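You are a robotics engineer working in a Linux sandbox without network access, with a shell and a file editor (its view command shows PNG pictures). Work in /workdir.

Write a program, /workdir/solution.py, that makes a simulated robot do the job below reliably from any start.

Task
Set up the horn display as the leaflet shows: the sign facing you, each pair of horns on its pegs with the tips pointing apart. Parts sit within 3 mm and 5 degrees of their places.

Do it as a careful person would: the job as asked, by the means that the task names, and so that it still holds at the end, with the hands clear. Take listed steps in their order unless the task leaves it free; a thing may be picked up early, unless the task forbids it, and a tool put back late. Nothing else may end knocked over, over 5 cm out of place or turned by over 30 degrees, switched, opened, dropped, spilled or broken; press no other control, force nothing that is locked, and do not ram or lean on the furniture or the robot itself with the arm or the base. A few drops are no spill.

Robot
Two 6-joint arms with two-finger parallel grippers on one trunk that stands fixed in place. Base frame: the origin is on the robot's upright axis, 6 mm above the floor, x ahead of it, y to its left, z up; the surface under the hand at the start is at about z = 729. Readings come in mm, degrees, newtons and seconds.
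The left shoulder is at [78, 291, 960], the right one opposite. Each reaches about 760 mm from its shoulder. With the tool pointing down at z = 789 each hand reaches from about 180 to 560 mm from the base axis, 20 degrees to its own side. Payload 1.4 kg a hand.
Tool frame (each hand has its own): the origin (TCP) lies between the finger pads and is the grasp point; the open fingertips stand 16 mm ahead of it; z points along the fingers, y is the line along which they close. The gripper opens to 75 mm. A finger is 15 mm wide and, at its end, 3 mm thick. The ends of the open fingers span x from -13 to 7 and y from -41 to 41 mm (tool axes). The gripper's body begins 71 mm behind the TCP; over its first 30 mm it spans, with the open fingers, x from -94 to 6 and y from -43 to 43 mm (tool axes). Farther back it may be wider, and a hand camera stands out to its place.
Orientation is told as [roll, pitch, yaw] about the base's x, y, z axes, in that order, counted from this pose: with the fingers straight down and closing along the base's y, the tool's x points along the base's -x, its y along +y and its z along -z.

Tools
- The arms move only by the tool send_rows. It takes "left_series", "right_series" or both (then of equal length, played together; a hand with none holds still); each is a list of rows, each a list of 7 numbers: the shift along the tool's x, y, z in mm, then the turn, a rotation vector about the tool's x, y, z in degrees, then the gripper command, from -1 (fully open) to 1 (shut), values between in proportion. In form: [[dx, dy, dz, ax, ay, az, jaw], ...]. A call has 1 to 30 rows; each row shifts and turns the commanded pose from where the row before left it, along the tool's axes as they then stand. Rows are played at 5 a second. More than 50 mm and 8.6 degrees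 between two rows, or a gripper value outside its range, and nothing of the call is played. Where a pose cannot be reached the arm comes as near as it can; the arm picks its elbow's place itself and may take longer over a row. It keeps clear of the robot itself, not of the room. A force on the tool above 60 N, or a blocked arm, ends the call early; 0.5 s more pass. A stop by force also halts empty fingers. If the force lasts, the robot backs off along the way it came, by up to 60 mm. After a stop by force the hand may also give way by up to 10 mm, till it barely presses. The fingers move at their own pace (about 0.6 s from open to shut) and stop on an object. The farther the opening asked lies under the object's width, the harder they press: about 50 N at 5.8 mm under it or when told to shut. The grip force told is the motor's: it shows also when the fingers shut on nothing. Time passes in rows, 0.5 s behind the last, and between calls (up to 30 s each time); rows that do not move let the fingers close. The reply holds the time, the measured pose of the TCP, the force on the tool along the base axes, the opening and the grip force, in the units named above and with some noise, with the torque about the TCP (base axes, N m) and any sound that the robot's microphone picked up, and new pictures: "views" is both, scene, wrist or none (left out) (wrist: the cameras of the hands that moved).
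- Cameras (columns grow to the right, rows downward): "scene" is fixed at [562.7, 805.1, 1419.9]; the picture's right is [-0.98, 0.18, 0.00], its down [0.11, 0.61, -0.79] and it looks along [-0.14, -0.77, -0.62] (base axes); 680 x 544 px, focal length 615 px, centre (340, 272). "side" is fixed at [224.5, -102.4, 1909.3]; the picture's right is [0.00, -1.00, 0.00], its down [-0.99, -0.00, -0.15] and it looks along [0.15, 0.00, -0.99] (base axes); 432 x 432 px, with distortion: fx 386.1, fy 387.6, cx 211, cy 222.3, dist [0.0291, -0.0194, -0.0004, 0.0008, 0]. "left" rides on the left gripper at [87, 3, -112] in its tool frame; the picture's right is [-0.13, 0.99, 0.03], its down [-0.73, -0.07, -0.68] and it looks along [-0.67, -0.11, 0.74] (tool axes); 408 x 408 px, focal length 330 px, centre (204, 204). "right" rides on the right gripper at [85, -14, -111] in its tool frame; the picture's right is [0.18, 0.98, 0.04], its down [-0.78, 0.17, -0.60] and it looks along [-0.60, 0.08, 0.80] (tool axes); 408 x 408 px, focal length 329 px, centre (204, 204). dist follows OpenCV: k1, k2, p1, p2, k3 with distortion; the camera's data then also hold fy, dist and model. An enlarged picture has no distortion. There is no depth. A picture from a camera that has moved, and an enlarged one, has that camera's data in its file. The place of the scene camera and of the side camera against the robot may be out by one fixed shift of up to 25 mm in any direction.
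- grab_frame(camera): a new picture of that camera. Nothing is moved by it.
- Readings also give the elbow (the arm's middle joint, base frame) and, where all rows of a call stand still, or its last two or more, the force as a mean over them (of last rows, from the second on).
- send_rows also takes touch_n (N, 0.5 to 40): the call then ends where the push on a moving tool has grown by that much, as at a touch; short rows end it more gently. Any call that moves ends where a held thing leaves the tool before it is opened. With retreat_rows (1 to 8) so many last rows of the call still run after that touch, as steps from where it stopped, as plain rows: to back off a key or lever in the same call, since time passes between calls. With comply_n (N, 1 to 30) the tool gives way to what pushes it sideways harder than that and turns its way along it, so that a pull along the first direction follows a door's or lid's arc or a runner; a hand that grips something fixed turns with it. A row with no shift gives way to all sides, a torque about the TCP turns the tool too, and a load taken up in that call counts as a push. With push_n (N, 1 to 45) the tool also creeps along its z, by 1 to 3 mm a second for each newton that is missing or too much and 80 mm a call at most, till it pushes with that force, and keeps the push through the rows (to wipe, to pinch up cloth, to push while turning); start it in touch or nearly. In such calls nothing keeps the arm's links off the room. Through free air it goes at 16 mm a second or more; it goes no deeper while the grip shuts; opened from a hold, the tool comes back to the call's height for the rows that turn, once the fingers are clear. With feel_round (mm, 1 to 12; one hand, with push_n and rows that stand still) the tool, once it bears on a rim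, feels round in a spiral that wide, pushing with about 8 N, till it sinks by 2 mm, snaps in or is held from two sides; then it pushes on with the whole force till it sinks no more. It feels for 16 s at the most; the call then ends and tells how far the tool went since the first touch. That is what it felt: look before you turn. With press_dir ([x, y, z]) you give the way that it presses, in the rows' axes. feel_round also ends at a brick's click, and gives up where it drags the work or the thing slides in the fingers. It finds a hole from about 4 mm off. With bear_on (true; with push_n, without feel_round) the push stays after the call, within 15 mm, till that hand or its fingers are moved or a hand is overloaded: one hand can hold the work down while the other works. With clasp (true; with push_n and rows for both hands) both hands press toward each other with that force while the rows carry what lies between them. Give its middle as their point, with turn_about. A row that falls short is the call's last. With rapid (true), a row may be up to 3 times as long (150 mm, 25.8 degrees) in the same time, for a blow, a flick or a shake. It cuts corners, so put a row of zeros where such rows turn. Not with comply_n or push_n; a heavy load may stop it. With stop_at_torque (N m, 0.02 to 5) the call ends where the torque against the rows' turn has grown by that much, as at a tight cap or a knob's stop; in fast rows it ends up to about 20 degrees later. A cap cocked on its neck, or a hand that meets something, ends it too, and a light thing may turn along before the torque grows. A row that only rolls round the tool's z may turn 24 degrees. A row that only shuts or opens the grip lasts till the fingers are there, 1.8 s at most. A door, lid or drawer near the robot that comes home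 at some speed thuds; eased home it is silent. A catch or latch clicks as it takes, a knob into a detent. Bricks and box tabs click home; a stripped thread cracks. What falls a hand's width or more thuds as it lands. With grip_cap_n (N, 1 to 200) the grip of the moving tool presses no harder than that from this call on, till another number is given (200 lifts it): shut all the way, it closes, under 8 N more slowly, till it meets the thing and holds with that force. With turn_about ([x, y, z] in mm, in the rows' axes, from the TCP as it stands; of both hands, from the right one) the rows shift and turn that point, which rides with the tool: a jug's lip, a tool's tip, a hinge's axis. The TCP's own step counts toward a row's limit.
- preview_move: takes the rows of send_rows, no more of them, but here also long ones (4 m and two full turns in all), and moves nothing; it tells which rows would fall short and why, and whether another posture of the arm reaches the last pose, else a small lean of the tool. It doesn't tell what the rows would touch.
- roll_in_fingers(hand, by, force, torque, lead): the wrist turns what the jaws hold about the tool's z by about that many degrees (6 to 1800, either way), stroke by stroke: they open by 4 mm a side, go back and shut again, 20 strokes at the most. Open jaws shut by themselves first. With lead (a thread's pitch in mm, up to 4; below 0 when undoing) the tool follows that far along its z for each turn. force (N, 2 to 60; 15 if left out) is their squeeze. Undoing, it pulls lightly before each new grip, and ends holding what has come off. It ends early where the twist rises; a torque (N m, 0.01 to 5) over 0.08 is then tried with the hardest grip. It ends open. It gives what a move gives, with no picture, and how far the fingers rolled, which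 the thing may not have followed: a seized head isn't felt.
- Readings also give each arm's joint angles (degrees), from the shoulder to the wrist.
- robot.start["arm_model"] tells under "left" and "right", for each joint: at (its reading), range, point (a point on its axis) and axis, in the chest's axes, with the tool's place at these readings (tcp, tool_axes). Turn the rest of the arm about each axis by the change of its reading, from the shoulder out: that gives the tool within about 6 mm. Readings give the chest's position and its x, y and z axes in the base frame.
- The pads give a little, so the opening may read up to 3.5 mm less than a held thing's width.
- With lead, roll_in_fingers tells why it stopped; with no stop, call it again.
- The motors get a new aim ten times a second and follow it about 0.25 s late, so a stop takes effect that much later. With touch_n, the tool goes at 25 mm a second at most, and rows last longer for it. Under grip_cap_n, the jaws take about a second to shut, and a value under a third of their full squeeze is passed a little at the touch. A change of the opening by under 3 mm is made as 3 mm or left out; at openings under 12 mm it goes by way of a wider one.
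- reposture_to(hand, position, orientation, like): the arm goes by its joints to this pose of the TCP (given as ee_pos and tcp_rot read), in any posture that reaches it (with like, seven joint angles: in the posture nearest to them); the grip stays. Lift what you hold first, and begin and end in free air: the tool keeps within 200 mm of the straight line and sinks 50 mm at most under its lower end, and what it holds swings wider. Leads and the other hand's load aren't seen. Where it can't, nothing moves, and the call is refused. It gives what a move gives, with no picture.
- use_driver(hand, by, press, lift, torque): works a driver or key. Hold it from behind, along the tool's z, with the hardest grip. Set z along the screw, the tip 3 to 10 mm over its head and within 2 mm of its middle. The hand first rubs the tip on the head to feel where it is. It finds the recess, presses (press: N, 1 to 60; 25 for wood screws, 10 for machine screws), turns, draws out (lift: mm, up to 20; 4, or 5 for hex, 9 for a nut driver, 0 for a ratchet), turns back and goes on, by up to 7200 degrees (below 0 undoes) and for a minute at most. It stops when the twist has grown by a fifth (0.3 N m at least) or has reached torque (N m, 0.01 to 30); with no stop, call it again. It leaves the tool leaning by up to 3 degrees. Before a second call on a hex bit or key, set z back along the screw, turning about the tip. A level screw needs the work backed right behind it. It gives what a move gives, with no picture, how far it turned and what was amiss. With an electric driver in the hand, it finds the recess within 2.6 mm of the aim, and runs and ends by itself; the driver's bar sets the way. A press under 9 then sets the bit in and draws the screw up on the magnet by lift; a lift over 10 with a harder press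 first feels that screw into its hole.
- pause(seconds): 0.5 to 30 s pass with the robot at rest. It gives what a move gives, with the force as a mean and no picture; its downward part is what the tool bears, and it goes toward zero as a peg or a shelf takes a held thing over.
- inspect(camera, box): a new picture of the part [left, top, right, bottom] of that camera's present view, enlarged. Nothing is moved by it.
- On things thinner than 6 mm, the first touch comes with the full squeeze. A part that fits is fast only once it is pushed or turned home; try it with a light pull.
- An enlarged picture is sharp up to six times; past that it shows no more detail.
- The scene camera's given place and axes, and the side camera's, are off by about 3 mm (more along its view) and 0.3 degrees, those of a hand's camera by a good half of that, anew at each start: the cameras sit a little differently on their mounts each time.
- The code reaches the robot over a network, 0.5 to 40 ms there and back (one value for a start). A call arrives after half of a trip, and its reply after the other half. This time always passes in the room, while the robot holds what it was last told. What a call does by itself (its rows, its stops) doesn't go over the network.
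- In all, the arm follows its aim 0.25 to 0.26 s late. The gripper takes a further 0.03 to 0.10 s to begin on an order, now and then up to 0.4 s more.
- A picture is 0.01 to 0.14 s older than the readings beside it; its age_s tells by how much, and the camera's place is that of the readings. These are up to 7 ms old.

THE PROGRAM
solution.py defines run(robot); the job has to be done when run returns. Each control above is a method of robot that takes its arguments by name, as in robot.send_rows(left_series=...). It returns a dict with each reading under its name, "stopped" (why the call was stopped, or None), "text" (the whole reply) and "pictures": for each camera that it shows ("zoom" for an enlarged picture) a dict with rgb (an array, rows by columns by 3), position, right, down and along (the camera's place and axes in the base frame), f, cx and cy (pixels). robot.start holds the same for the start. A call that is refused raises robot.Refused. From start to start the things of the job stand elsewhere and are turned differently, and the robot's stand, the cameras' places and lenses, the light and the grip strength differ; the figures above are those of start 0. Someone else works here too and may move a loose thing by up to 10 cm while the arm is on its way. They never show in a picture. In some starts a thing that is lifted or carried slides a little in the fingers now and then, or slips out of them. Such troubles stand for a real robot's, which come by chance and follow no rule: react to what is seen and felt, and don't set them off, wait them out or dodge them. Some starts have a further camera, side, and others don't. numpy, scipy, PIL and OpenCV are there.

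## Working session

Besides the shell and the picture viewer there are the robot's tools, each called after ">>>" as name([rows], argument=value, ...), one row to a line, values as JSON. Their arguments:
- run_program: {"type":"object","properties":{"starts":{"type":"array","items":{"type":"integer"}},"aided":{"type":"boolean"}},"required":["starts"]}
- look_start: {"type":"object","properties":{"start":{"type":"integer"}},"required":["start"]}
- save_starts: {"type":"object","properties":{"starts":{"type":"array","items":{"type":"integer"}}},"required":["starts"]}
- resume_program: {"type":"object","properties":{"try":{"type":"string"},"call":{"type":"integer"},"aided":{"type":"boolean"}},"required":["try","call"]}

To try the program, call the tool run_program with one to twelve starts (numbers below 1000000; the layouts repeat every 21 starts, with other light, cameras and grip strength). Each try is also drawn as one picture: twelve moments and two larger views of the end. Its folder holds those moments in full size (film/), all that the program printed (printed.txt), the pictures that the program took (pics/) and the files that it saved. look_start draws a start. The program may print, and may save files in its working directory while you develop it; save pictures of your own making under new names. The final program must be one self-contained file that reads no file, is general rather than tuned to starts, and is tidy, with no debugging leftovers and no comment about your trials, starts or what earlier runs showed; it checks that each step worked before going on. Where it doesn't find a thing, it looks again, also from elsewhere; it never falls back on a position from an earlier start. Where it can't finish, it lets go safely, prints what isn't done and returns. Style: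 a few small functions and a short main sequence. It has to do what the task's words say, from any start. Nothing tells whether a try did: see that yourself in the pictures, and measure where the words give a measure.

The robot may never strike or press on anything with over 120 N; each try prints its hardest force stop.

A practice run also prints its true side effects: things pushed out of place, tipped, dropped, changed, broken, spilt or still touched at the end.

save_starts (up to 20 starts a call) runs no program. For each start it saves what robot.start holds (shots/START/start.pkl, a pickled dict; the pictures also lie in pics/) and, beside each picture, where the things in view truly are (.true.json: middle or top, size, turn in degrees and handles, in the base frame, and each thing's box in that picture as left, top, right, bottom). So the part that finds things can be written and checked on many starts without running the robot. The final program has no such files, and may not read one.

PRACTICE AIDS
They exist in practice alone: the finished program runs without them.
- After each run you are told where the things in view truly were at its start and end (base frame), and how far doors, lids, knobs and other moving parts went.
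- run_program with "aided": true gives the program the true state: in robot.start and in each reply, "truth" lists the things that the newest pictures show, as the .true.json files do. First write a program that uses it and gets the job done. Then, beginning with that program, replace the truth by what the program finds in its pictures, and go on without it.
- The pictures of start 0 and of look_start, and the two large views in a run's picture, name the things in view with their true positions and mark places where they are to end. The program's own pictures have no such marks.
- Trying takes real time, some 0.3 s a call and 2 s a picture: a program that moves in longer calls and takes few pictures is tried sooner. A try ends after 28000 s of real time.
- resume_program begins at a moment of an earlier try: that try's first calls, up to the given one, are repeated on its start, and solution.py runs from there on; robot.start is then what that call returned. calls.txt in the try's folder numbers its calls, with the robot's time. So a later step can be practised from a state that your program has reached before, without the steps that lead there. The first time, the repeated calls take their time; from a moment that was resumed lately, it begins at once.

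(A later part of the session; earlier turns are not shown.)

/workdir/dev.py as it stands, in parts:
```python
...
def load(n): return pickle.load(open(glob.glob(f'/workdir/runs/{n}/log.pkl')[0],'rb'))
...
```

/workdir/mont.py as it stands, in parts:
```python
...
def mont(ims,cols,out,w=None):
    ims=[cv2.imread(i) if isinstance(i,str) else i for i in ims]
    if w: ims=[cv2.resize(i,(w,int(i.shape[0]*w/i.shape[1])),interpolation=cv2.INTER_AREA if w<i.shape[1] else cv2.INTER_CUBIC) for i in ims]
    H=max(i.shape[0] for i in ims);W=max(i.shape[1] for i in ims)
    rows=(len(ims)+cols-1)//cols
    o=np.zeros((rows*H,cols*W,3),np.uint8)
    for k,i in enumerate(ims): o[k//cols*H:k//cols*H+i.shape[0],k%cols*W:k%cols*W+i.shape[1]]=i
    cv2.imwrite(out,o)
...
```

>>> run_program(starts=[190,191,192,193,194,195,196,197,198,199,200,201])

```text
start 190: the program ran to its end; ended at 1875 s after 1666 calls; force stops 0; side effects: none; picture: runs/034_start190/film.png
truly, at the start (base frame, mm): stepped side middle [600.0, 113.0, 818.0], turned 88.0 degrees; peg shelf middle [378.0, 122.0, 759.0], turned 99.0 degrees; stepped side middle [560.0, -238.0, 818.0], turned 86.0 degrees; peg shelf middle [380.0, -199.0, 759.0], turned -94.0 degrees; stall sign middle [444.0, -45.0, 777.0], turned 86.0 degrees; black stall horn middle [674.0, 352.0, 763.0], turned -151.0 degrees; black stall horn middle [580.0, 283.0, 773.0], turned -138.0 degrees; red stall horn middle [583.0, -442.0, 773.0], turned -134.0 degrees; red stall horn middle [639.0, 270.0, 773.0], turned 68.0 degrees; gold stall horn middle [472.0, 253.0, 773.0], turned 83.0 degrees; gold stall horn middle [448.0, -476.0, 763.0], turned -5.0 degrees; green stall horn middle [471.0, -327.0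, 773.0], turned 74.0 degrees; green stall horn middle [610.0, 366.0, 763.0], turned -103.0 degrees; white stall horn middle [556.0, -382.0, 773.0], turned -72.0 degrees; white stall horn middle [349.0, -403.0, 773.0], turned -119.0 degrees; blue stall horn middle [504.0, -453.0, 763.0], turned -53.0 degrees
truly, at the end (base frame, mm): stepped side middle [596.0, 67.0, 823.0], turned -94.0 degrees; peg shelf middle [548.0, -52.0, 803.0], turned 86.0 degrees; stepped side middle [580.0, -177.0, 823.0], turned -94.0 degrees; peg shelf middle [600.0, -55.0, 845.0], turned -94.0 degrees; stall sign middle [639.0, -58.0, 902.0], turned -94.0 degrees; black stall horn middle [602.0, -25.0, 875.0], turned 177.0 degrees; black stall horn middle [606.0, 30.0, 875.0], turned -1.0 degrees; red stall horn middle [594.0, -140.0, 875.0], turned 176.0 degrees; red stall horn middle [598.0, -85.0, 875.0], turned -3.0 degrees; gold stall horn middle [550.0, -22.0, 833.0], turned 176.0 degrees; gold stall horn middle [554.0, 33.0, 833.0], turned -5.0 degrees; green stall horn middle [542.0, -137.0, 833.0], turned 177.0 degrees; green stall horn middle [545.0, -81.0, 833.0], turned -4.0 degrees; white stall horn middle [503.0, 36.0, 792.0], turned -5.0 degrees; white stall horn middle [499.0, -19.0, 792.0], turned 174.0 degrees; blue stall horn middle [495.0, -79.0, 792.0], turned -5.0 degrees
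At the right black horn: the horn is not where it should be.
At the right black horn: the horn is not where it should be.
The display is set up.

start 191: the program ran to its end; ended at 1455 s after 1305 calls; force stops 0; side effects: none; picture: runs/034_start191/film.png
truly, at the start (base frame, mm): stepped side middle [506.0, 3.0, 823.0], turned 84.0 degrees; peg shelf middle [320.0, -6.0, 763.0], turned 84.0 degrees; stepped side middle [457.0, -386.0, 823.0], turned 87.0 degrees; peg shelf middle [288.0, -323.0, 763.0], turned -96.0 degrees; stall sign middle [358.0, -170.0, 781.0], turned 84.0 degrees; black stall horn middle [339.0, -444.0, 777.0], turned -34.0 degrees; black stall horn middle [399.0, -434.0, 777.0], turned -108.0 degrees; red stall horn middle [377.0, -602.0, 767.0], turned 113.0 degrees; red stall horn middle [412.0, 249.0, 767.0], turned -92.0 degrees; blue stall horn middle [329.0, 185.0, 777.0], turned -119.0 degrees; blue stall horn middle [391.0, 6.0, 777.0], turned -117.0 degrees; green stall horn middle [557.0, 127.0, 777.0], turned 3.0 degrees; green stall horn middle [528.0, -519.0, 777.0], turned -106.0 degrees; white stall horn middle [363.0, -511.0, 777.0], turned -140.0 degrees; white stall horn middle [456.0, 116.0, 777.0], turned -164.0 degrees; gold stall horn middle [549.0, 188.0, 777.0], turned -160.0 degrees
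truly, at the end (base frame, mm): stepped side middle [490.0, -307.0, 827.0], turned -96.0 degrees; peg shelf middle [463.0, -179.0, 808.0], turned 84.0 degrees; stepped side middle [516.0, -61.0, 827.0], turned -96.0 degrees; peg shelf middle [515.0, -186.0, 850.0], turned 84.0 degrees; stall sign middle [554.0, -189.0, 908.0], turned -96.0 degrees; black stall horn middle [517.0, -156.0, 880.0], turned 173.0 degrees; black stall horn middle [524.0, -100.0, 880.0], turned -4.0 degrees; red stall horn middle [512.0, -216.0, 880.0], turned -4.0 degrees; red stall horn middle [505.0, -271.0, 880.0], turned 174.0 degrees; blue stall horn middle [466.0, -149.0, 838.0], turned 173.0 degrees; blue stall horn middle [472.0, -94.0, 838.0], turned -5.0 degrees; green stall horn middle [460.0, -209.0, 838.0], turned -6.0 degrees; green stall horn middle [454.0, -265.0, 838.0], turned 174.0 degrees; white stall horn middle [420.0, -89.0, 796.0], turned -8.0 degrees; white stall horn middle [414.0, -145.0, 796.0], turned 174.0 degrees; gold stall horn middle [402.0, -260.0, 796.0], turned 176.0 degrees
The display is set up.

start 192: the program ran to its end; ended at 1597 s after 1387 calls; force stops 0; side effects: none; picture: runs/034_start192/film.png
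truly, at the start (base frame, mm): stepped side middle [490.0, 98.0, 829.0], turned 90.0 degrees; peg shelf middle [295.0, 69.0, 767.0], turned 82.0 degrees; stepped side middle [428.0, -291.0, 829.0], turned 79.0 degrees; peg shelf middle [250.0, -257.0, 767.0], turned 82.0 degrees; stall sign middle [346.0, -84.0, 785.0], turned 82.0 degrees; black stall horn middle [365.0, 106.0, 782.0], turned 81.0 degrees; black stall horn middle [533.0, 178.0, 782.0], turned -60.0 degrees; red stall horn middle [340.0, -502.0, 782.0], turned -104.0 degrees; red stall horn middle [564.0, 297.0, 771.0], turned -143.0 degrees; gold stall horn middle [506.0, -415.0, 782.0], turned -141.0 degrees; gold stall horn middle [476.0, -488.0, 782.0], turned -73.0 degrees; green stall horn middle [317.0, -355.0, 782.0], turned -92.0 degrees; green stall horn middle [383.0, -341.0, 782.0], turned -107.0 degrees; white stall horn middle [486.0, 248.0, 782.0], turned 173.0 degrees; white stall horn middle [440.0, 185.0, 782.0], turned 173.0 degrees; blue stall horn middle [299.0, -586.0, 749.0], turned 79.0 degrees
truly, at the end (base frame, mm): stepped side middle [496.0, 4.0, 834.0], turned -98.0 degrees; peg shelf middle [438.0, -117.0, 814.0], turned 82.0 degrees; stepped side middle [461.0, -249.0, 834.0], turned -98.0 degrees; peg shelf middle [491.0, -125.0, 857.0], turned 82.0 degrees; stall sign middle [531.0, -129.0, 917.0], turned -98.0 degrees; black stall horn middle [503.0, -37.0, 889.0], turned -8.0 degrees; black stall horn middle [495.0, -94.0, 889.0], turned 174.0 degrees; red stall horn middle [479.0, -213.0, 889.0], turned 173.0 degrees; red stall horn middle [486.0, -156.0, 889.0], turned -9.0 degrees; gold stall horn middle [441.0, -86.0, 845.0], turned 170.0 degrees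; gold stall horn middle [450.0, -29.0, 845.0], turned -10.0 degrees; green stall horn middle [426.0, -205.0, 845.0], turned 173.0 degrees; green stall horn middle [434.0, -148.0, 845.0], turned -9.0 degrees; white stall horn middle [395.0, -21.0, 801.0], turned -7.0 degrees; white stall horn middle [388.0, -79.0, 801.0], turned 173.0 degrees; blue stall horn middle [380.0, -140.0, 801.0], turned -7.0 degrees
At the lower shelf: the place for the shelf is not where it should be.
The display is set up.

start 193: the program ran to its end; ended at 1484 s after 1289 calls; force stops 0; side effects: none; picture: runs/034_start193/film.png
truly, at the start (base frame, mm): stepped side middle [513.0, 120.0, 825.0], turned 81.0 degrees; peg shelf middle [328.0, 121.0, 765.0], turned 81.0 degrees; stepped side middle [454.0, -247.0, 825.0], turned 81.0 degrees; peg shelf middle [278.0, -190.0, 765.0], turned 81.0 degrees; stall sign middle [356.0, -43.0, 783.0], turned 81.0 degrees; black stall horn middle [456.0, 330.0, 780.0], turned 67.0 degrees; black stall horn middle [532.0, 189.0, 780.0], turned 72.0 degrees; blue stall horn middle [290.0, -464.0, 769.0], turned 134.0 degrees; blue stall horn middle [542.0, 343.0, 769.0], turned 90.0 degrees; red stall horn middle [329.0, -350.0, 780.0], turned -117.0 degrees; red stall horn middle [481.0, -438.0, 780.0], turned -125.0 degrees; green stall horn middle [353.0, -285.0, 780.0], turned -153.0 degrees; green stall horn middle [413.0, 259.0, 780.0], turned 126.0 degrees; white stall horn middle [360.0, 311.0, 780.0], turned 1.0 degrees; white stall horn middle [445.0, 208.0, 780.0], turned 143.0 degrees; gold stall horn middle [512.0, -345.0, 780.0], turned 62.0 degrees
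truly, at the end (base frame, mm): stepped side middle [519.0, 55.0, 829.0], turned -99.0 degrees; peg shelf middle [459.0, -60.0, 810.0], turned 81.0 degrees; stepped side middle [480.0, -187.0, 829.0], turned -99.0 degrees; peg shelf middle [511.0, -67.0, 852.0], turned 81.0 degrees; stall sign middle [550.0, -74.0, 909.0], turned -99.0 degrees; black stall horn middle [525.0, 17.0, 882.0], turned -8.0 degrees; black stall horn middle [516.0, -38.0, 882.0], turned 170.0 degrees; blue stall horn middle [498.0, -152.0, 882.0], turned 171.0 degrees; blue stall horn middle [507.0, -97.0, 882.0], turned -8.0 degrees; red stall horn middle [464.0, -31.0, 840.0], turned 171.0 degrees; red stall horn middle [473.0, 24.0, 840.0], turned -9.0 degrees; green stall horn middle [455.0, -89.0, 840.0], turned -9.0 degrees; green stall horn middle [446.0, -144.0, 840.0], turned 170.0 degrees; white stall horn middle [422.0, 33.0, 798.0], turned -10.0 degrees; white stall horn middle [414.0, -22.0, 798.0], turned 170.0 degrees; gold stall horn middle [404.0, -81.0, 798.0], turned -8.0 degrees
The display is set up.

start 194: the program ran to its end; ended at 1475 s after 1269 calls; force stops 0; side effects: none; picture: runs/034_start194/film.png
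truly, at the start (base frame, mm): stepped side middle [508.0, -9.0, 823.0], turned 80.0 degrees; peg shelf middle [318.0, -4.0, 762.0], turned 80.0 degrees; stepped side middle [420.0, -408.0, 823.0], turned 88.0 degrees; peg shelf middle [260.0, -323.0, 762.0], turned 80.0 degrees; stall sign middle [344.0, -173.0, 780.0], turned 80.0 degrees; black stall horn middle [374.0, 170.0, 777.0], turned 18.0 degrees; black stall horn middle [445.0, -621.0, 767.0], turned -34.0 degrees; red stall horn middle [494.0, -542.0, 777.0], turned 59.0 degrees; red stall horn middle [212.0, -528.0, 777.0], turned 130.0 degrees; blue stall horn middle [365.0, -577.0, 777.0], turned -16.0 degrees; blue stall horn middle [398.0, 37.0, 777.0], turned -26.0 degrees; green stall horn middle [317.0, -345.0, 777.0], turned -164.0 degrees; green stall horn middle [591.0, 269.0, 745.0], turned -179.0 degrees; white stall horn middle [519.0, 179.0, 777.0], turned 169.0 degrees; white stall horn middle [430.0, 190.0, 777.0], turned 84.0 degrees; gold stall horn middle [305.0, -447.0, 777.0], turned -88.0 degrees
truly, at the end (base frame, mm): stepped side middle [468.0, -324.0, 828.0], turned -101.0 degrees; peg shelf middle [450.0, -193.0, 808.0], turned 80.0 degrees; stepped side middle [514.0, -76.0, 828.0], turned -100.0 degrees; peg shelf middle [504.0, -202.0, 851.0], turned -100.0 degrees; stall sign middle [543.0, -209.0, 910.0], turned -101.0 degrees; black stall horn middle [520.0, -116.0, 882.0], turned -10.0 degrees; black stall horn middle [509.0, -172.0, 882.0], turned 169.0 degrees; red stall horn middle [498.0, -232.0, 882.0], turned -12.0 degrees; red stall horn middle [488.0, -289.0, 882.0], turned 168.0 degrees; blue stall horn middle [455.0, -163.0, 839.0], turned 169.0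 degrees; blue stall horn middle [466.0, -106.0, 839.0], turned -12.0 degrees; green stall horn middle [435.0, -279.0, 839.0], turned 169.0 degrees; green stall horn middle [445.0, -222.0, 839.0], turned -12.0 degrees; white stall horn middle [404.0, -153.0, 796.0], turned 169.0 degrees; white stall horn middle [413.0, -97.0, 796.0], turned -9.0 degrees; gold stall horn middle [382.0, -270.0, 796.0], turned 169.0 degrees
At the right white horn: the left arm was stopped (stopped in row 7 (left hand): the held thing left the tool; the commanded pose is now the measured one).
At the right white horn: the horn is not where it should be.
The display is set up.

start 195: the program ran to its end; ended at 1968 s after 1713 calls; force stops 0; side effects: none; picture: runs/034_start195/film.png
truly, at the start (base frame, mm): stepped side middle [601.0, 68.0, 833.0], turned 80.0 degrees; peg shelf middle [389.0, 65.0, 771.0], turned 78.0 degrees; stepped side middle [534.0, -316.0, 833.0], turned 80.0 degrees; peg shelf middle [342.0, -243.0, 771.0], turned 80.0 degrees; stall sign middle [434.0, -101.0, 789.0], turned 80.0 degrees; black stall horn middle [551.0, 213.0, 786.0], turned -56.0 degrees; black stall horn middle [516.0, -509.0, 786.0], turned 65.0 degrees; blue stall horn middle [469.0, -370.0, 786.0], turned 157.0 degrees; blue stall horn middle [637.0, 231.0, 786.0], turned -144.0 degrees; red stall horn middle [667.0, 118.0, 786.0], turned -174.0 degrees; red stall horn middle [705.0, 255.0, 786.0], turned 152.0 degrees; green stall horn middle [323.0, -456.0, 786.0], turned 135.0 degrees; green stall horn middle [478.0, 382.0, 753.0], turned 109.0 degrees; white stall horn middle [578.0, -431.0, 786.0], turned -152.0 degrees; white stall horn middle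 [393.0, -328.0, 786.0], turned 39.0 degrees; gold stall horn middle [441.0, 273.0, 786.0], turned 14.0 degrees
truly, at the end (base frame, mm): stepped side middle [607.0, 0.0, 838.0], turned -100.0 degrees; peg shelf middle [543.0, -119.0, 817.0], turned 80.0 degrees; stepped side middle [562.0, -253.0, 838.0], turned -100.0 degrees; peg shelf middle [596.0, -128.0, 861.0], turned -100.0 degrees; stall sign middle [637.0, -137.0, 922.0], turned -100.0 degrees; black stall horn middle [612.0, -40.0, 893.0], turned -10.0 degrees; black stall horn middle [602.0, -98.0, 893.0], turned 172.0 degrees; blue stall horn middle [581.0, -217.0, 893.0], turned 171.0 degrees; blue stall horn middle [591.0, -159.0, 893.0], turned -9.0 degrees; red stall horn middle [549.0, -88.0, 849.0], turned 170.0 degrees; red stall horn middle [558.0, -31.0, 849.0], turned -9.0 degrees; green stall horn middle [527.0, -207.0, 849.0], turned 172.0 degrees; green stall horn middle [537.0, -149.0, 849.0], turned -9.0 degrees; white stall horn middle [496.0, -79.0, 805.0], turned 172.0 degrees; white stall horn middle [505.0, -22.0, 805.0], turned -9.0 degrees; gold stall horn middle [484.0, -141.0, 805.0], turned -10.0 degrees
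At the sign: the sign has slid in the fingers.
At the sign: the sign has slid in the fingers.
The display is set up.

start 196: the program ran to its end; ended at 1639 s after 1399 calls; force stops 0; side effects: none; picture: runs/034_start196/film.png
truly, at the start (base frame, mm): stepped side middle [481.0, 327.0, 830.0], turned 101.0 degrees; peg shelf middle [288.0, 263.0, 768.0], turned 104.0 degrees; stepped side middle [554.0, -50.0, 830.0], turned -79.0 degrees; peg shelf middle [355.0, -65.0, 768.0], turned 104.0 degrees; stall sign middle [387.0, 113.0, 787.0], turned 101.0 degrees; black stall horn middle [559.0, 399.0, 783.0], turned -56.0 degrees; black stall horn middle [655.0, -121.0, 783.0], turned -22.0 degrees; gold stall horn middle [368.0, 416.0, 783.0], turned -27.0 degrees; gold stall horn middle [539.0, -106.0, 783.0], turned -109.0 degrees; red stall horn middle [356.0, 482.0, 783.0], turned 172.0 degrees; red stall horn middle [273.0, 440.0, 783.0], turned -21.0 degrees; green stall horn middle [450.0, 504.0, 783.0], turned -145.0 degrees; green stall horn middle [353.0, 286.0, 783.0], turned 105.0 degrees; white stall horn middle [674.0, -274.0, 773.0], turned 167.0 degrees; white stall horn middle [485.0, -296.0, 773.0], turned 110.0 degrees; blue stall horn middle [640.0, -184.0, 783.0], turned 106.0 degrees
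truly, at the end (base frame, mm): stepped side middle [558.0, 17.0, 835.0], turned -79.0 degrees; peg shelf middle [546.0, 144.0, 858.0], turned 101.0 degrees; stepped side middle [511.0, 266.0, 835.0], turned -79.0 degrees; peg shelf middle [493.0, 133.0, 815.0], turned 101.0 degrees; stall sign middle [586.0, 151.0, 917.0], turned -79.0 degrees; black stall horn middle [529.0, 231.0, 889.0], turned 10.0 degrees; black stall horn middle [540.0, 174.0, 889.0], turned -168.0 degrees; gold stall horn middle [551.0, 113.0, 889.0], turned 13.0 degrees; gold stall horn middle [563.0, 57.0, 889.0], turned -171.0 degrees; red stall horn middle [488.0, 163.0, 846.0], turned -170.0 degrees; red stall horn middle [477.0, 220.0, 846.0], turned 12.0 degrees; green stall horn middle [510.0, 46.0, 846.0], turned -169.0 degrees; green stall horn middle [499.0, 102.0, 846.0], turned 11.0 degrees; white stall horn middle [435.0, 154.0, 803.0], turned -168.0 degrees; white stall horn middle [424.0, 210.0, 803.0], turned 9.0 degrees; blue stall horn middle [458.0, 37.0, 803.0], turned -167.0 degrees
At the left gold horn: the left arm was stopped (stopped in row 3 (left hand): the held thing left the tool; the commanded pose is now the measured one).
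The display is set up.

start 197: the program ran to its end; ended at 1436 s after 1257 calls; force stops 0; side effects: none; picture: runs/034_start197/film.png
truly, at the start (base frame, mm): stepped side middle [478.0, -38.0, 827.0], turned 78.0 degrees; peg shelf middle [287.0, -26.0, 765.0], turned 78.0 degrees; stepped side middle [395.0, -414.0, 827.0], turned 78.0 degrees; peg shelf middle [216.0, -345.0, 765.0], turned 78.0 degrees; stall sign middle [306.0, -197.0, 784.0], turned 78.0 degrees; black stall horn middle [443.0, 98.0, 780.0], turned -88.0 degrees; black stall horn middle [401.0, -657.0, 770.0], turned 103.0 degrees; gold stall horn middle [357.0, 276.0, 748.0], turned 3.0 degrees; gold stall horn middle [228.0, -568.0, 780.0], turned -57.0 degrees; red stall horn middle [584.0, 134.0, 780.0], turned -173.0 degrees; red stall horn middle [546.0, 57.0, 780.0], turned -157.0 degrees; green stall horn middle [167.0, -520.0, 780.0], turned -137.0 degrees; green stall horn middle [445.0, 275.0, 748.0], turned -115.0 degrees; white stall horn middle [395.0, -574.0, 780.0], turned 26.0 degrees; white stall horn middle [396.0, -451.0, 780.0], turned -140.0 degrees; blue stall horn middle [341.0, -646.0, 770.0], turned 156.0 degrees
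truly, at the end (base frame, mm): stepped side middle [426.0, -353.0, 832.0], turned -102.0 degrees; peg shelf middle [412.0, -220.0, 811.0], turned 78.0 degrees; stepped side middle [481.0, -105.0, 832.0], turned -102.0 degrees; peg shelf middle [465.0, -232.0, 855.0], turned 78.0 degrees; stall sign middle [505.0, -240.0, 914.0], turned -102.0 degrees; black stall horn middle [484.0, -145.0, 886.0], turned -14.0 degrees; black stall horn middle [472.0, -201.0, 886.0], turned 166.0 degrees; gold stall horn middle [459.0, -261.0, 886.0], turned -13.0 degrees; gold stall horn middle [446.0, -318.0, 886.0], turned 166.0 degrees; red stall horn middle [419.0, -190.0, 843.0], turned 166.0 degrees; red stall horn middle [431.0, -133.0, 843.0], turned -12.0 degrees; green stall horn middle [394.0, -306.0, 843.0], turned 169.0 degrees; green stall horn middle [406.0, -250.0, 843.0], turned -14.0 degrees; white stall horn middle [379.0, -123.0, 799.0], turned -13.0 degrees; white stall horn middle [367.0, -179.0, 799.0], turned 165.0 degrees; blue stall horn middle [342.0, -296.0, 799.0], turned 168.0 degrees
The display is set up.

start 198: the program ran to its end; ended at 1772 s after 1537 calls; force stops 0; side effects: none; picture: runs/034_start198/film.png
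truly, at the start (base frame, mm): stepped side middle [522.0, 215.0, 826.0], turned 86.0 degrees; peg shelf middle [324.0, 200.0, 762.0], turned 86.0 degrees; stepped side middle [491.0, -183.0, 826.0], turned 86.0 degrees; peg shelf middle [298.0, -138.0, 762.0], turned 86.0 degrees; stall sign middle [369.0, 27.0, 781.0], turned 86.0 degrees; black stall horn middle [541.0, 404.0, 778.0], turned -150.0 degrees; black stall horn middle [465.0, -380.0, 778.0], turned 39.0 degrees; red stall horn middle [542.0, -280.0, 778.0], turned 142.0 degrees; red stall horn middle [384.0, 395.0, 778.0], turned 68.0 degrees; blue stall horn middle [583.0, 369.0, 778.0], turned -75.0 degrees; blue stall horn middle [467.0, 290.0, 778.0], turned 8.0 degrees; green stall horn middle [337.0, -382.0, 778.0], turned 52.0 degrees; green stall horn middle [412.0, 264.0, 778.0], turned -123.0 degrees; white stall horn middle [446.0, -318.0, 778.0], turned 49.0 degrees; white stall horn middle [609.0, -486.0, 744.0], turned 77.0 degrees; gold stall horn middle [457.0, 418.0, 778.0], turned -68.0 degrees
truly, at the end (base frame, mm): stepped side middle [515.0, -116.0, 831.0], turned -94.0 degrees; peg shelf middle [537.0, 14.0, 855.0], turned 86.0 degrees; stepped side middle [534.0, 146.0, 831.0], turned -94.0 degrees; peg shelf middle [482.0, 17.0, 810.0], turned 86.0 degrees; stall sign middle [579.0, 11.0, 917.0], turned -94.0 degrees; black stall horn middle [539.0, 46.0, 887.0], turned 177.0 degrees; black stall horn middle [544.0, 105.0, 887.0], turned -5.0 degrees; red stall horn middle [531.0, -78.0, 887.0], turned 175.0 degrees; red stall horn middle [535.0, -18.0, 887.0], turned -3.0 degrees; blue stall horn middle [489.0, 109.0, 843.0], turned -5.0 degrees; blue stall horn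 middle [484.0, 50.0, 843.0], turned 176.0 degrees; green stall horn middle [480.0, -15.0, 843.0], turned -3.0 degrees; green stall horn middle [476.0, -74.0, 843.0], turned 177.0 degrees; white stall horn middle [433.0, 113.0, 798.0], turned -5.0 degrees; white stall horn middle [429.0, 54.0, 798.0], turned 177.0 degrees; gold stall horn middle [419.0, -70.0, 798.0], turned 179.0 degrees
At the right side: the left arm was stopped (stopped in row 15 (left hand): the held thing left the tool; the commanded pose is now the measured one).
The display is set up.

start 199: the program ran to its end; ended at 1874 s after 1575 calls; force stops 0; side effects: none; picture: runs/034_start199/film.png
truly, at the start (base frame, mm): stepped side middle [561.0, 257.0, 837.0], turned 101.0 degrees; peg shelf middle [364.0, 213.0, 773.0], turned 99.0 degrees; stepped side middle [635.0, -133.0, 837.0], turned 101.0 degrees; peg shelf middle [438.0, -140.0, 773.0], turned 101.0 degrees; stall sign middle [463.0, 37.0, 792.0], turned 101.0 degrees; black stall horn middle [307.0, 416.0, 789.0], turned 100.0 degrees; black stall horn middle [475.0, -328.0, 789.0], turned -125.0 degrees; gold stall horn middle [736.0, -295.0, 789.0], turned -48.0 degrees; gold stall horn middle [679.0, -330.0, 789.0], turned 69.0 degrees; blue stall horn middle [441.0, 369.0, 789.0], turned 63.0 degrees; blue stall horn middle [604.0, 449.0, 789.0], turned 106.0 degrees; green stall horn middle [658.0, 331.0, 778.0], turned 28.0 degrees; green stall horn middle [436.0, 290.0, 789.0], turned -15.0 degrees; white stall horn middle [551.0, -359.0, 789.0], turned 126.0 degrees; white stall horn middle [421.0, 426.0, 789.0], turned 171.0 degrees; red stall horn middle [531.0, -183.0, 789.0], turned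 26.0 degrees
truly, at the end (base frame, mm): stepped side middle [640.0, -63.0, 842.0], turned -79.0 degrees; peg shelf middle [574.0, 58.0, 821.0], turned 101.0 degrees; stepped side middle [591.0, 195.0, 842.0], turned -79.0 degrees; peg shelf middle [628.0, 69.0, 866.0], turned 101.0 degrees; stall sign middle [670.0, 75.0, 927.0], turned -79.0 degrees; black stall horn middle [611.0, 158.0, 898.0], turned 12.0 degrees; black stall horn middle [622.0, 100.0, 898.0], turned -170.0 degrees; gold stall horn middle [634.0, 37.0, 898.0], turned 11.0 degrees; gold stall horn middle [646.0, -21.0, 898.0], turned -168.0 degrees; blue stall horn middle [568.0, 89.0, 853.0], turned -168.0 degrees; blue stall horn middle [557.0, 148.0, 853.0], turned 11.0 degrees; green stall horn middle [580.0, 27.0, 853.0], turned 10.0 degrees; green stall horn middle [592.0, -31.0, 853.0], turned -168.0 degrees; white stall horn middle [514.0, 78.0, 809.0], turned -170.0 degrees; white stall horn middle [502.0, 137.0, 809.0], turned 11.0 degrees; red stall horn middle [525.0, 17.0, 809.0], turned 11.0 degrees
At the left gold horn: the right arm was stopped (stopped in row 20 (right hand): the held thing left the tool; the commanded pose is now the measured one).
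At the right green horn: the left arm was stopped (stopped in row 14 (left hand): the held thing left the tool; the commanded pose is now the measured one).
At the right green horn: the left arm was stopped (stopped in row 7 (left hand): the held thing left the tool; the commanded pose is now the measured one).
At the left red horn: the right arm was stopped (stopped in row 7 (right hand): the held thing left the tool; the commanded pose is now the measured one).
The display is set up.

start 200: the program ran to its end; ended at 1605 s after 1407 calls; force stops 0; side effects: none; picture: runs/034_start200/film.png
truly, at the start (base frame, mm): stepped side middle [554.0, 44.0, 830.0], turned 80.0 degrees; peg shelf middle [361.0, 50.0, 768.0], turned 81.0 degrees; stepped side middle [485.0, -339.0, 830.0], turned 80.0 degrees; peg shelf middle [287.0, -283.0, 768.0], turned 83.0 degrees; stall sign middle [387.0, -123.0, 786.0], turned 80.0 degrees; black stall horn middle [504.0, -538.0, 783.0], turned -171.0 degrees; black stall horn middle [512.0, 200.0, 783.0], turned -85.0 degrees; red stall horn middle [547.0, -439.0, 783.0], turned 166.0 degrees; red stall horn middle [352.0, -316.0, 783.0], turned 160.0 degrees; blue stall horn middle [592.0, 222.0, 783.0], turned -44.0 degrees; blue stall horn middle [636.0, 105.0, 783.0], turned -18.0 degrees; green stall horn middle [763.0, 177.0, 750.0], turned 180.0 degrees; green stall horn middle [602.0, 278.0, 772.0], turned -52.0 degrees; white stall horn middle [426.0, -566.0, 772.0], turned 179.0 degrees; white stall horn middle [338.0, -397.0, 783.0], turned 10.0 degrees; gold stall horn middle [424.0, 226.0, 783.0], turned -53.0 degrees
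truly, at the end (base frame, mm): stepped side middle [560.0, -24.0, 835.0], turned -100.0 degrees; peg shelf middle [496.0, -144.0, 815.0], turned 80.0 degrees; stepped side middle [514.0, -277.0, 835.0], turned -100.0 degrees; peg shelf middle [549.0, -152.0, 858.0], turned 80.0 degrees; stall sign middle [590.0, -159.0, 919.0], turned -100.0 degrees; black stall horn middle [555.0, -122.0, 890.0], turned 170.0 degrees; black stall horn middle [565.0, -64.0, 890.0], turned -9.0 degrees; red stall horn middle [533.0, -241.0, 890.0], turned 170.0 degrees; red stall horn middle [544.0, -183.0, 890.0], turned -10.0 degrees; blue stall horn middle [502.0, -113.0, 846.0], turned 170.0 degrees; blue stall horn middle [512.0, -56.0, 846.0], turned -9.0 degrees; green stall horn middle [491.0, -175.0, 846.0], turned -11.0 degrees; green stall horn middle [481.0, -232.0, 846.0], turned 170.0 degrees; white stall horn middle [448.0, -103.0, 802.0], turned 168.0 degrees; white stall horn middle [459.0, -46.0, 802.0], turned -13.0 degrees; gold stall horn middle [437.0, -165.0, 802.0], turned -12.0 degrees
At the left white horn: the right arm was stopped (stopped in row 2 (right hand): the held thing left the tool; the commanded pose is now the measured one).
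The display is set up.

start 201: the program ran to its end; ended at 2157 s after 1784 calls; force stops 0; side effects: none; picture: runs/034_start201/film.png
truly, at the start (base frame, mm): stepped side middle [547.0, 109.0, 824.0], turned 77.0 degrees; peg shelf middle [356.0, 124.0, 762.0], turned 77.0 degrees; stepped side middle [459.0, -267.0, 824.0], turned 77.0 degrees; peg shelf middle [281.0, -195.0, 762.0], turned 77.0 degrees; stall sign middle [373.0, -49.0, 780.0], turned 77.0 degrees; black stall horn middle [425.0, 335.0, 777.0], turned 58.0 degrees; black stall horn middle [588.0, -411.0, 745.0], turned 47.0 degrees; gold stall horn middle [540.0, 352.0, 766.0], turned 0.0 degrees; gold stall horn middle [283.0, -527.0, 745.0], turned -51.0 degrees; blue stall horn middle [400.0, -376.0, 777.0], turned 42.0 degrees; blue stall horn middle [441.0, 140.0, 777.0], turned -92.0 degrees; green stall horn middle [663.0, 234.0, 777.0], turned -101.0 degrees; green stall horn middle [218.0, -370.0, 777.0], turned -59.0 degrees; white stall horn middle [446.0, -505.0, 766.0], turned 164.0 degrees; white stall horn middle [246.0, -461.0, 766.0], turned 123.0 degrees; red stall horn middle [552.0, 157.0, 777.0], turned -176.0 degrees
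truly, at the end (base frame, mm): stepped side middle [491.0, -207.0, 828.0], turned -103.0 degrees; peg shelf middle [479.0, -74.0, 808.0], turned 77.0 degrees; stepped side middle [549.0, 41.0, 828.0], turned -103.0 degrees; peg shelf middle [532.0, -85.0, 852.0], turned 77.0 degrees; stall sign middle [572.0, -94.0, 911.0], turned -103.0 degrees; black stall horn middle [552.0, 1.0, 883.0], turned -15.0 degrees; black stall horn middle [539.0, -55.0, 883.0], turned 167.0 degrees; gold stall horn middle [512.0, -172.0, 883.0], turned 167.0 degrees; gold stall horn middle [525.0, -115.0, 883.0], turned -12.0 degrees; blue stall horn middle [486.0, -44.0, 839.0], turned 169.0 degrees; blue stall horn middle [499.0, 13.0, 839.0], turned -12.0 degrees; green stall horn middle [459.0, -160.0, 839.0], turned 169.0 degrees; green stall horn middle [472.0, -104.0, 839.0], turned -14.0 degrees; white stall horn middle [434.0, -32.0, 796.0], turned 168.0 degrees; white stall horn middle [447.0, 25.0, 796.0], turned -11.0 degrees; red stall horn middle [407.0, -148.0, 796.0], turned 169.0 degrees
At the right black horn: the right arm was stopped (stopped in row 5 (right hand): the held thing left the tool; the commanded pose is now the measured one).
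At the right black horn: something is in the way of the left hand.
At the left green horn: the horn is not where it should be.
At the left green horn: the right arm was stopped (stopped in row 6 (right hand): the held thing left the tool; the commanded pose is now the measured one).
The display is set up.
```

```bash
cd /workdir; cp solution.py tmp/solution_034.py; cp -r src src_034; ls runs/034_start190 runs/034_start190/film; ls runs/034_start190/pics | tail -5; ls runs/034_start190/pics | wc -l
```

```text
runs/034_start190:
calls.txt
film
film.png
pics
printed.txt
solution.py

runs/034_start190/film:
00_0s.png
01_60s.png
02_100s.png
03_193s.png
04_305s.png
05_435s.png
06_670s.png
07_878s.png
08_1085s.png
09_1334s.png
10_1565s.png
11_1875s.png
994_zoom.png
998_zoom.json
998_zoom.png
999_zoom.json
999_zoom.png
1546
```

View /workdir/runs/034_start199/film.png

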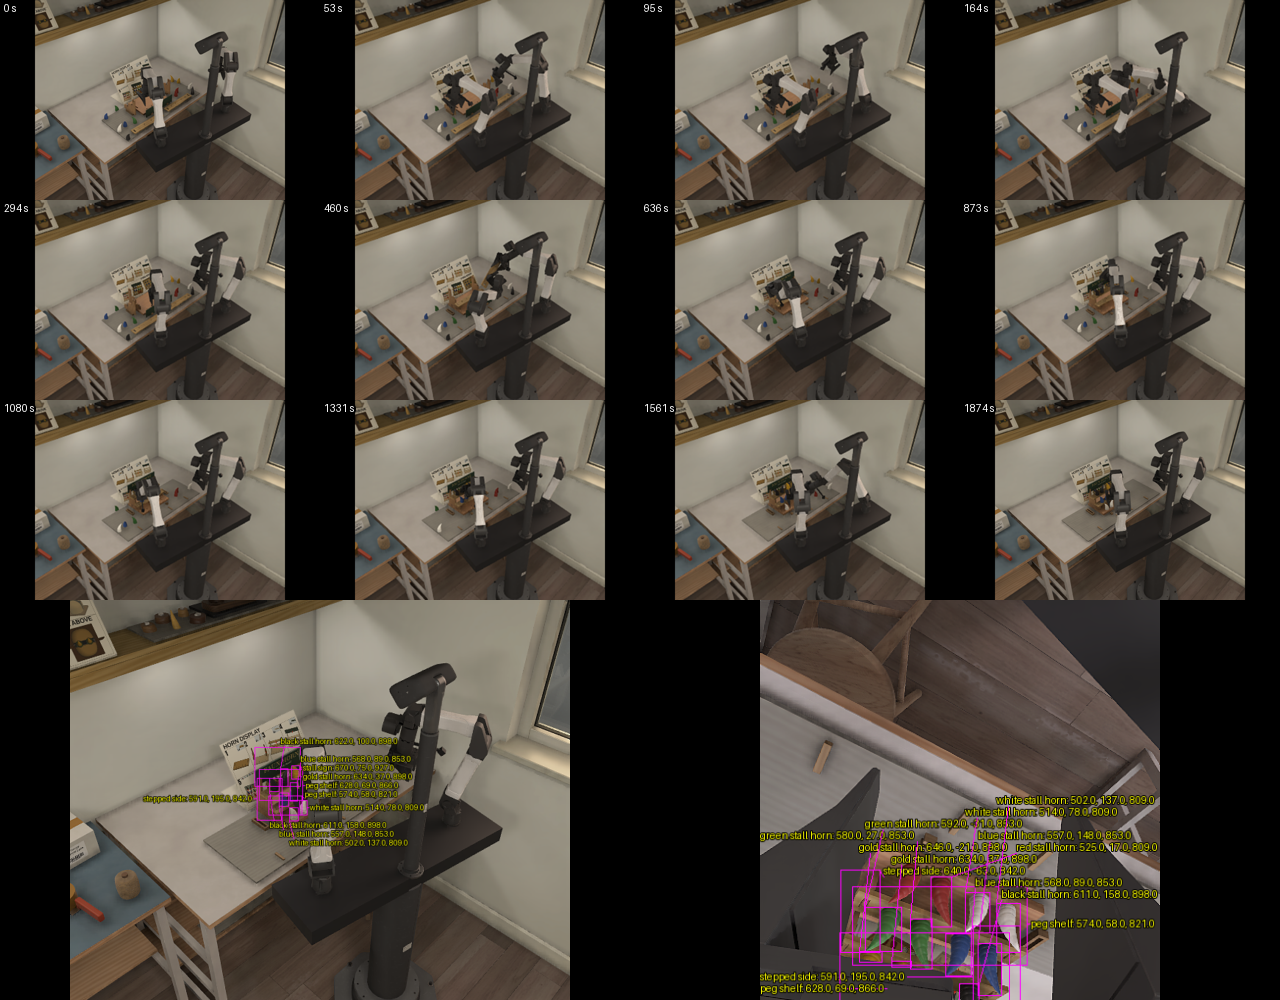

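```bash
cd /workdir && for s in $(seq 190 201); do d=runs/034_start$s; echo $s $(stat -c '%y' $d/solution.py | cut -c1-19) $(stat -c '%y' $d/film.png | cut -c1-19) $(ls $d/pics/*.png | xargs -n1 basename | sort -n | tail -8 | tr '\n' ' '); done; tail -25 runs/034_start199/calls.txt | cut -c1-200; cat mont.py
```

```text
190 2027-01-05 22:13:23 1970-01-01 00:00:00 1721_zoom.png 1722_zoom.png 1723_zoom.png 1724_zoom.png 1725_zoom.png 1726_zoom.png 1727_zoom.png 1728_zoom.png
191 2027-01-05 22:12:15 1970-01-01 00:00:00 1354_zoom.png 1355_zoom.png 1356_zoom.png 1357_zoom.png 1358_zoom.png 1359_zoom.png 1360_zoom.png 1361_zoom.png
192 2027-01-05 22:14:04 1970-01-01 00:00:00 1439_zoom.png 1440_zoom.png 1441_zoom.png 1442_zoom.png 1443_zoom.png 1444_zoom.png 1445_zoom.png 1446_zoom.png
193 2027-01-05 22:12:39 1970-01-01 00:00:00 1342_zoom.png 1343_zoom.png 1344_zoom.png 1345_zoom.png 1346_zoom.png 1347_zoom.png 1348_zoom.png 1349_zoom.png
194 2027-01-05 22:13:58 1970-01-01 00:00:00 1319_zoom.png 1320_zoom.png 1321_zoom.png 1322_zoom.png 1323_zoom.png 1324_zoom.png 1325_zoom.png 1326_zoom.png
195 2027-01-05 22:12:56 1970-01-01 00:00:00 1769_zoom.png 1770_zoom.png 1771_zoom.png 1772_zoom.png 1773_zoom.png 1774_zoom.png 1775_zoom.png 1776_zoom.png
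196 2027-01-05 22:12:46 1970-01-01 00:00:00 1451_zoom.png 1452_zoom.png 1453_zoom.png 1454_zoom.png 1455_zoom.png 1456_zoom.png 1457_zoom.png 1458_zoom.png
197 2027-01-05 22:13:32 1970-01-01 00:00:00 1306_zoom.png 1307_zoom.png 1308_zoom.png 1309_zoom.png 1310_zoom.png 1311_zoom.png 1312_zoom.png 1313_zoom.png
198 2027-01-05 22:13:21 1970-01-01 00:00:00 1591_zoom.png 1592_zoom.png 1593_zoom.png 1594_zoom.png 1595_zoom.png 1596_zoom.png 1597_zoom.png 1598_zoom.png
199 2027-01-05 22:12:40 1970-01-01 00:00:00 1630_zoom.png 1631_zoom.png 1632_zoom.png 1633_zoom.png 1634_zoom.png 1635_zoom.png 1636_zoom.png 1637_zoom.png
200 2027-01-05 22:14:09 1970-01-01 00:00:00 1459_zoom.png 1460_zoom.png 1461_zoom.png 1462_zoom.png 1463_zoom.png 1464_zoom.png 1465_zoom.png 1466_zoom.png
201 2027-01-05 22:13:22 1970-01-01 00:00:00 1843_zoom.png 1844_zoom.png 1845_zoom.png 1846_zoom.png 1847_zoom.png 1848_zoom.png 1849_zoom.png 1850_zoom.png
1551 1841.6 s inspect
1552 1847.0 s send_rows
1553 1848.0 s send_rows
1554 1851.4 s send_rows
1555 1851.4 s inspect
1556 1857.3 s send_rows
1557 1857.3 s inspect
1558 1860.1 s send_rows
1559 1860.2 s inspect
1560 1864.6 s send_rows
1561 1864.6 s inspect
1562 1864.7 s inspect
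1563 1864.7 s inspect
1564 1865.4 s inspect
1565 1865.5 s inspect
1566 1866.2 s inspect
1567 1866.2 s inspect
1568 1867.0 s inspect
1569 1867.0 s inspect
1570 1867.8 s inspect
1571 1867.8 s inspect
1572 1868.5 s inspect
1573 1868.5 s inspect
1574 1873.5 s send_rows
1575 1874.3 s send_rows
import sys,cv2,numpy as np
def mont(ims,cols,out,w=None):
    ims=[cv2.imread(i) if isinstance(i,str) else i for i in ims]
    if w: ims=[cv2.resize(i,(w,int(i.shape[0]*w/i.shape[1])),interpolation=cv2.INTER_AREA if w<i.shape[1] else cv2.INTER_CUBIC) for i in ims]
    H=max(i.shape[0] for i in ims);W=max(i.shape[1] for i in ims)
    rows=(len(ims)+cols-1)//cols
    o=np.zeros((rows*H,cols*W,3),np.uint8)
    for k,i in enumerate(ims): o[k//cols*H:k//cols*H+i.shape[0],k%cols*W:k%cols*W+i.shape[1]]=i
    cv2.imwrite(out,o)
if __name__=='__main__':
    mont(sys.argv[4:],int(sys.argv[2]),sys.argv[1],int(sys.argv[3]) or None)
```

```bash
cd /workdir && d=runs/034_start199; python mont.py tmp/m.png 6 230 $(ls $d/pics/*.png | xargs -n1 basename | sort -n | tail -30 | sed "s#^#$d/pics/#"); sed -n '/^def audit/,/^def [a-z_]*(/p' solution.py | head -60; cat $d/pics/1637_zoom.json
```

```text
def audit(cell, things):
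    """Measure things that should sit in their places; returns the shares of their edges met."""
    shots, sigma = [], loose(0.6, 0.5)
    if things[0].kind == "horn":
        points = np.vstack([apply(thing.T, thing.shape.rings[8:, :3]) for thing in things])
        behind = unit(Z - 0.6 * np.mean([thing.T[:3, 0] for thing in things], 0))
        views = close_views(cell, points, 170 + 15 * len(things), 2 + len(things) // 3, behind, 80)
        shots, sigma = [(None, [view]) for view in views], np.r_[0.6, 0.6, 0.3, 0.03, 0.03, 6]
    else:
        rest_both(cell)
    shares = []
    for thing in things:
        sources = list(cell.cameras) + ([] if len(shots) > 1 else cell.arms)
        own, seat = shoot(cell, sources, thing), thing.T
        shares.append(measure(cell, shots + own, thing, sigma, *landmarks(cell, thing, seat))[0])
        if thing.kind == "horn" and sits(thing, seat, 25):
            thing.T = squared_on_peg(thing.T, seat)
    return shares


def sits(thing, poses, degrees=2.5):
{"position": [489.7, 300.1, 1821.5], "right": [-0.9836, 0.1802, 0.0], "down": [0.1765, 0.9634, -0.2016], "along": [-0.0363, -0.1983, -0.9795], "f": 2744.0, "cx": 410.9, "cy": 409.9, "age_s": 0.025}
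```

View /workdir/tmp/m.png

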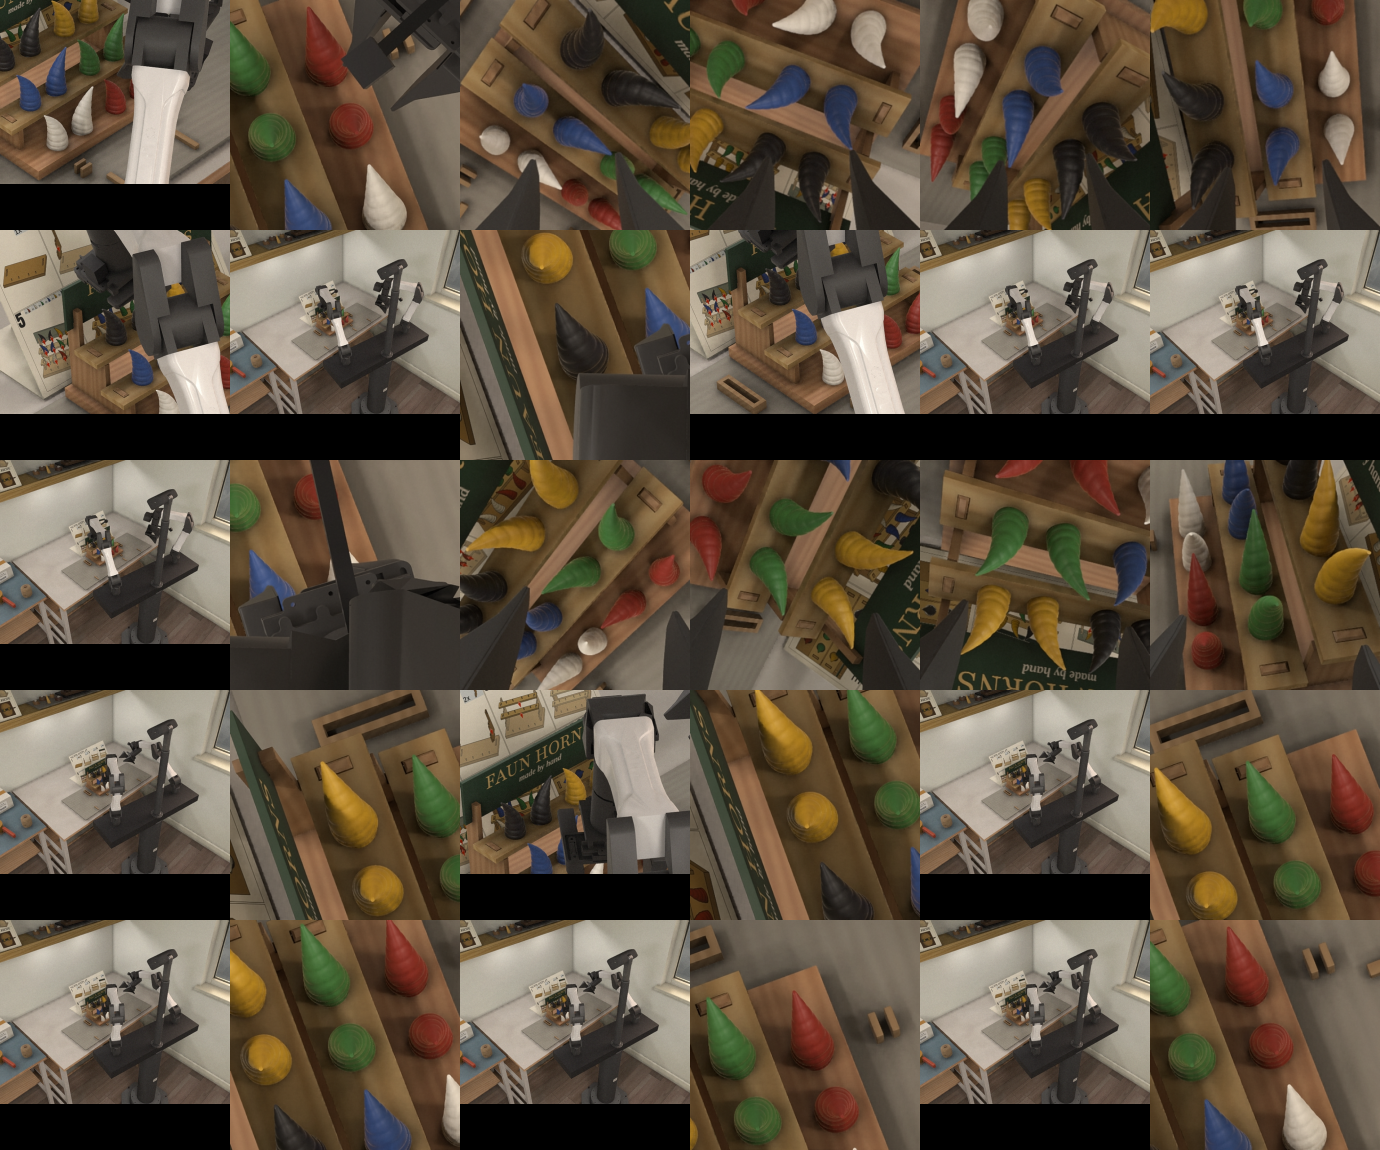

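```bash
cd /workdir && cat > tmp/a.py <<'E'
import glob,json,os,cv2,numpy as np
from mont import mont
ims=[]
for s in range(190,202):
    fs=sorted(glob.glob(f'runs/034_start{s}/pics/*.json'),key=lambda f:int(os.path.basename(f).split('_')[0]))
    near=[f for f in fs[-40:] if json.load(open(f))['position'][2]<1200][-4:]
    for f in near[:3]:
        im=cv2.imread(f[:-5]+'.png'); cv2.putText(im,str(s),(5,35),0,1.2,(0,255,255),3); ims.append(im)
mont(ims,6,'tmp/m.png',250)
E
python - < tmp/a.py
```

```text
(no output)
```

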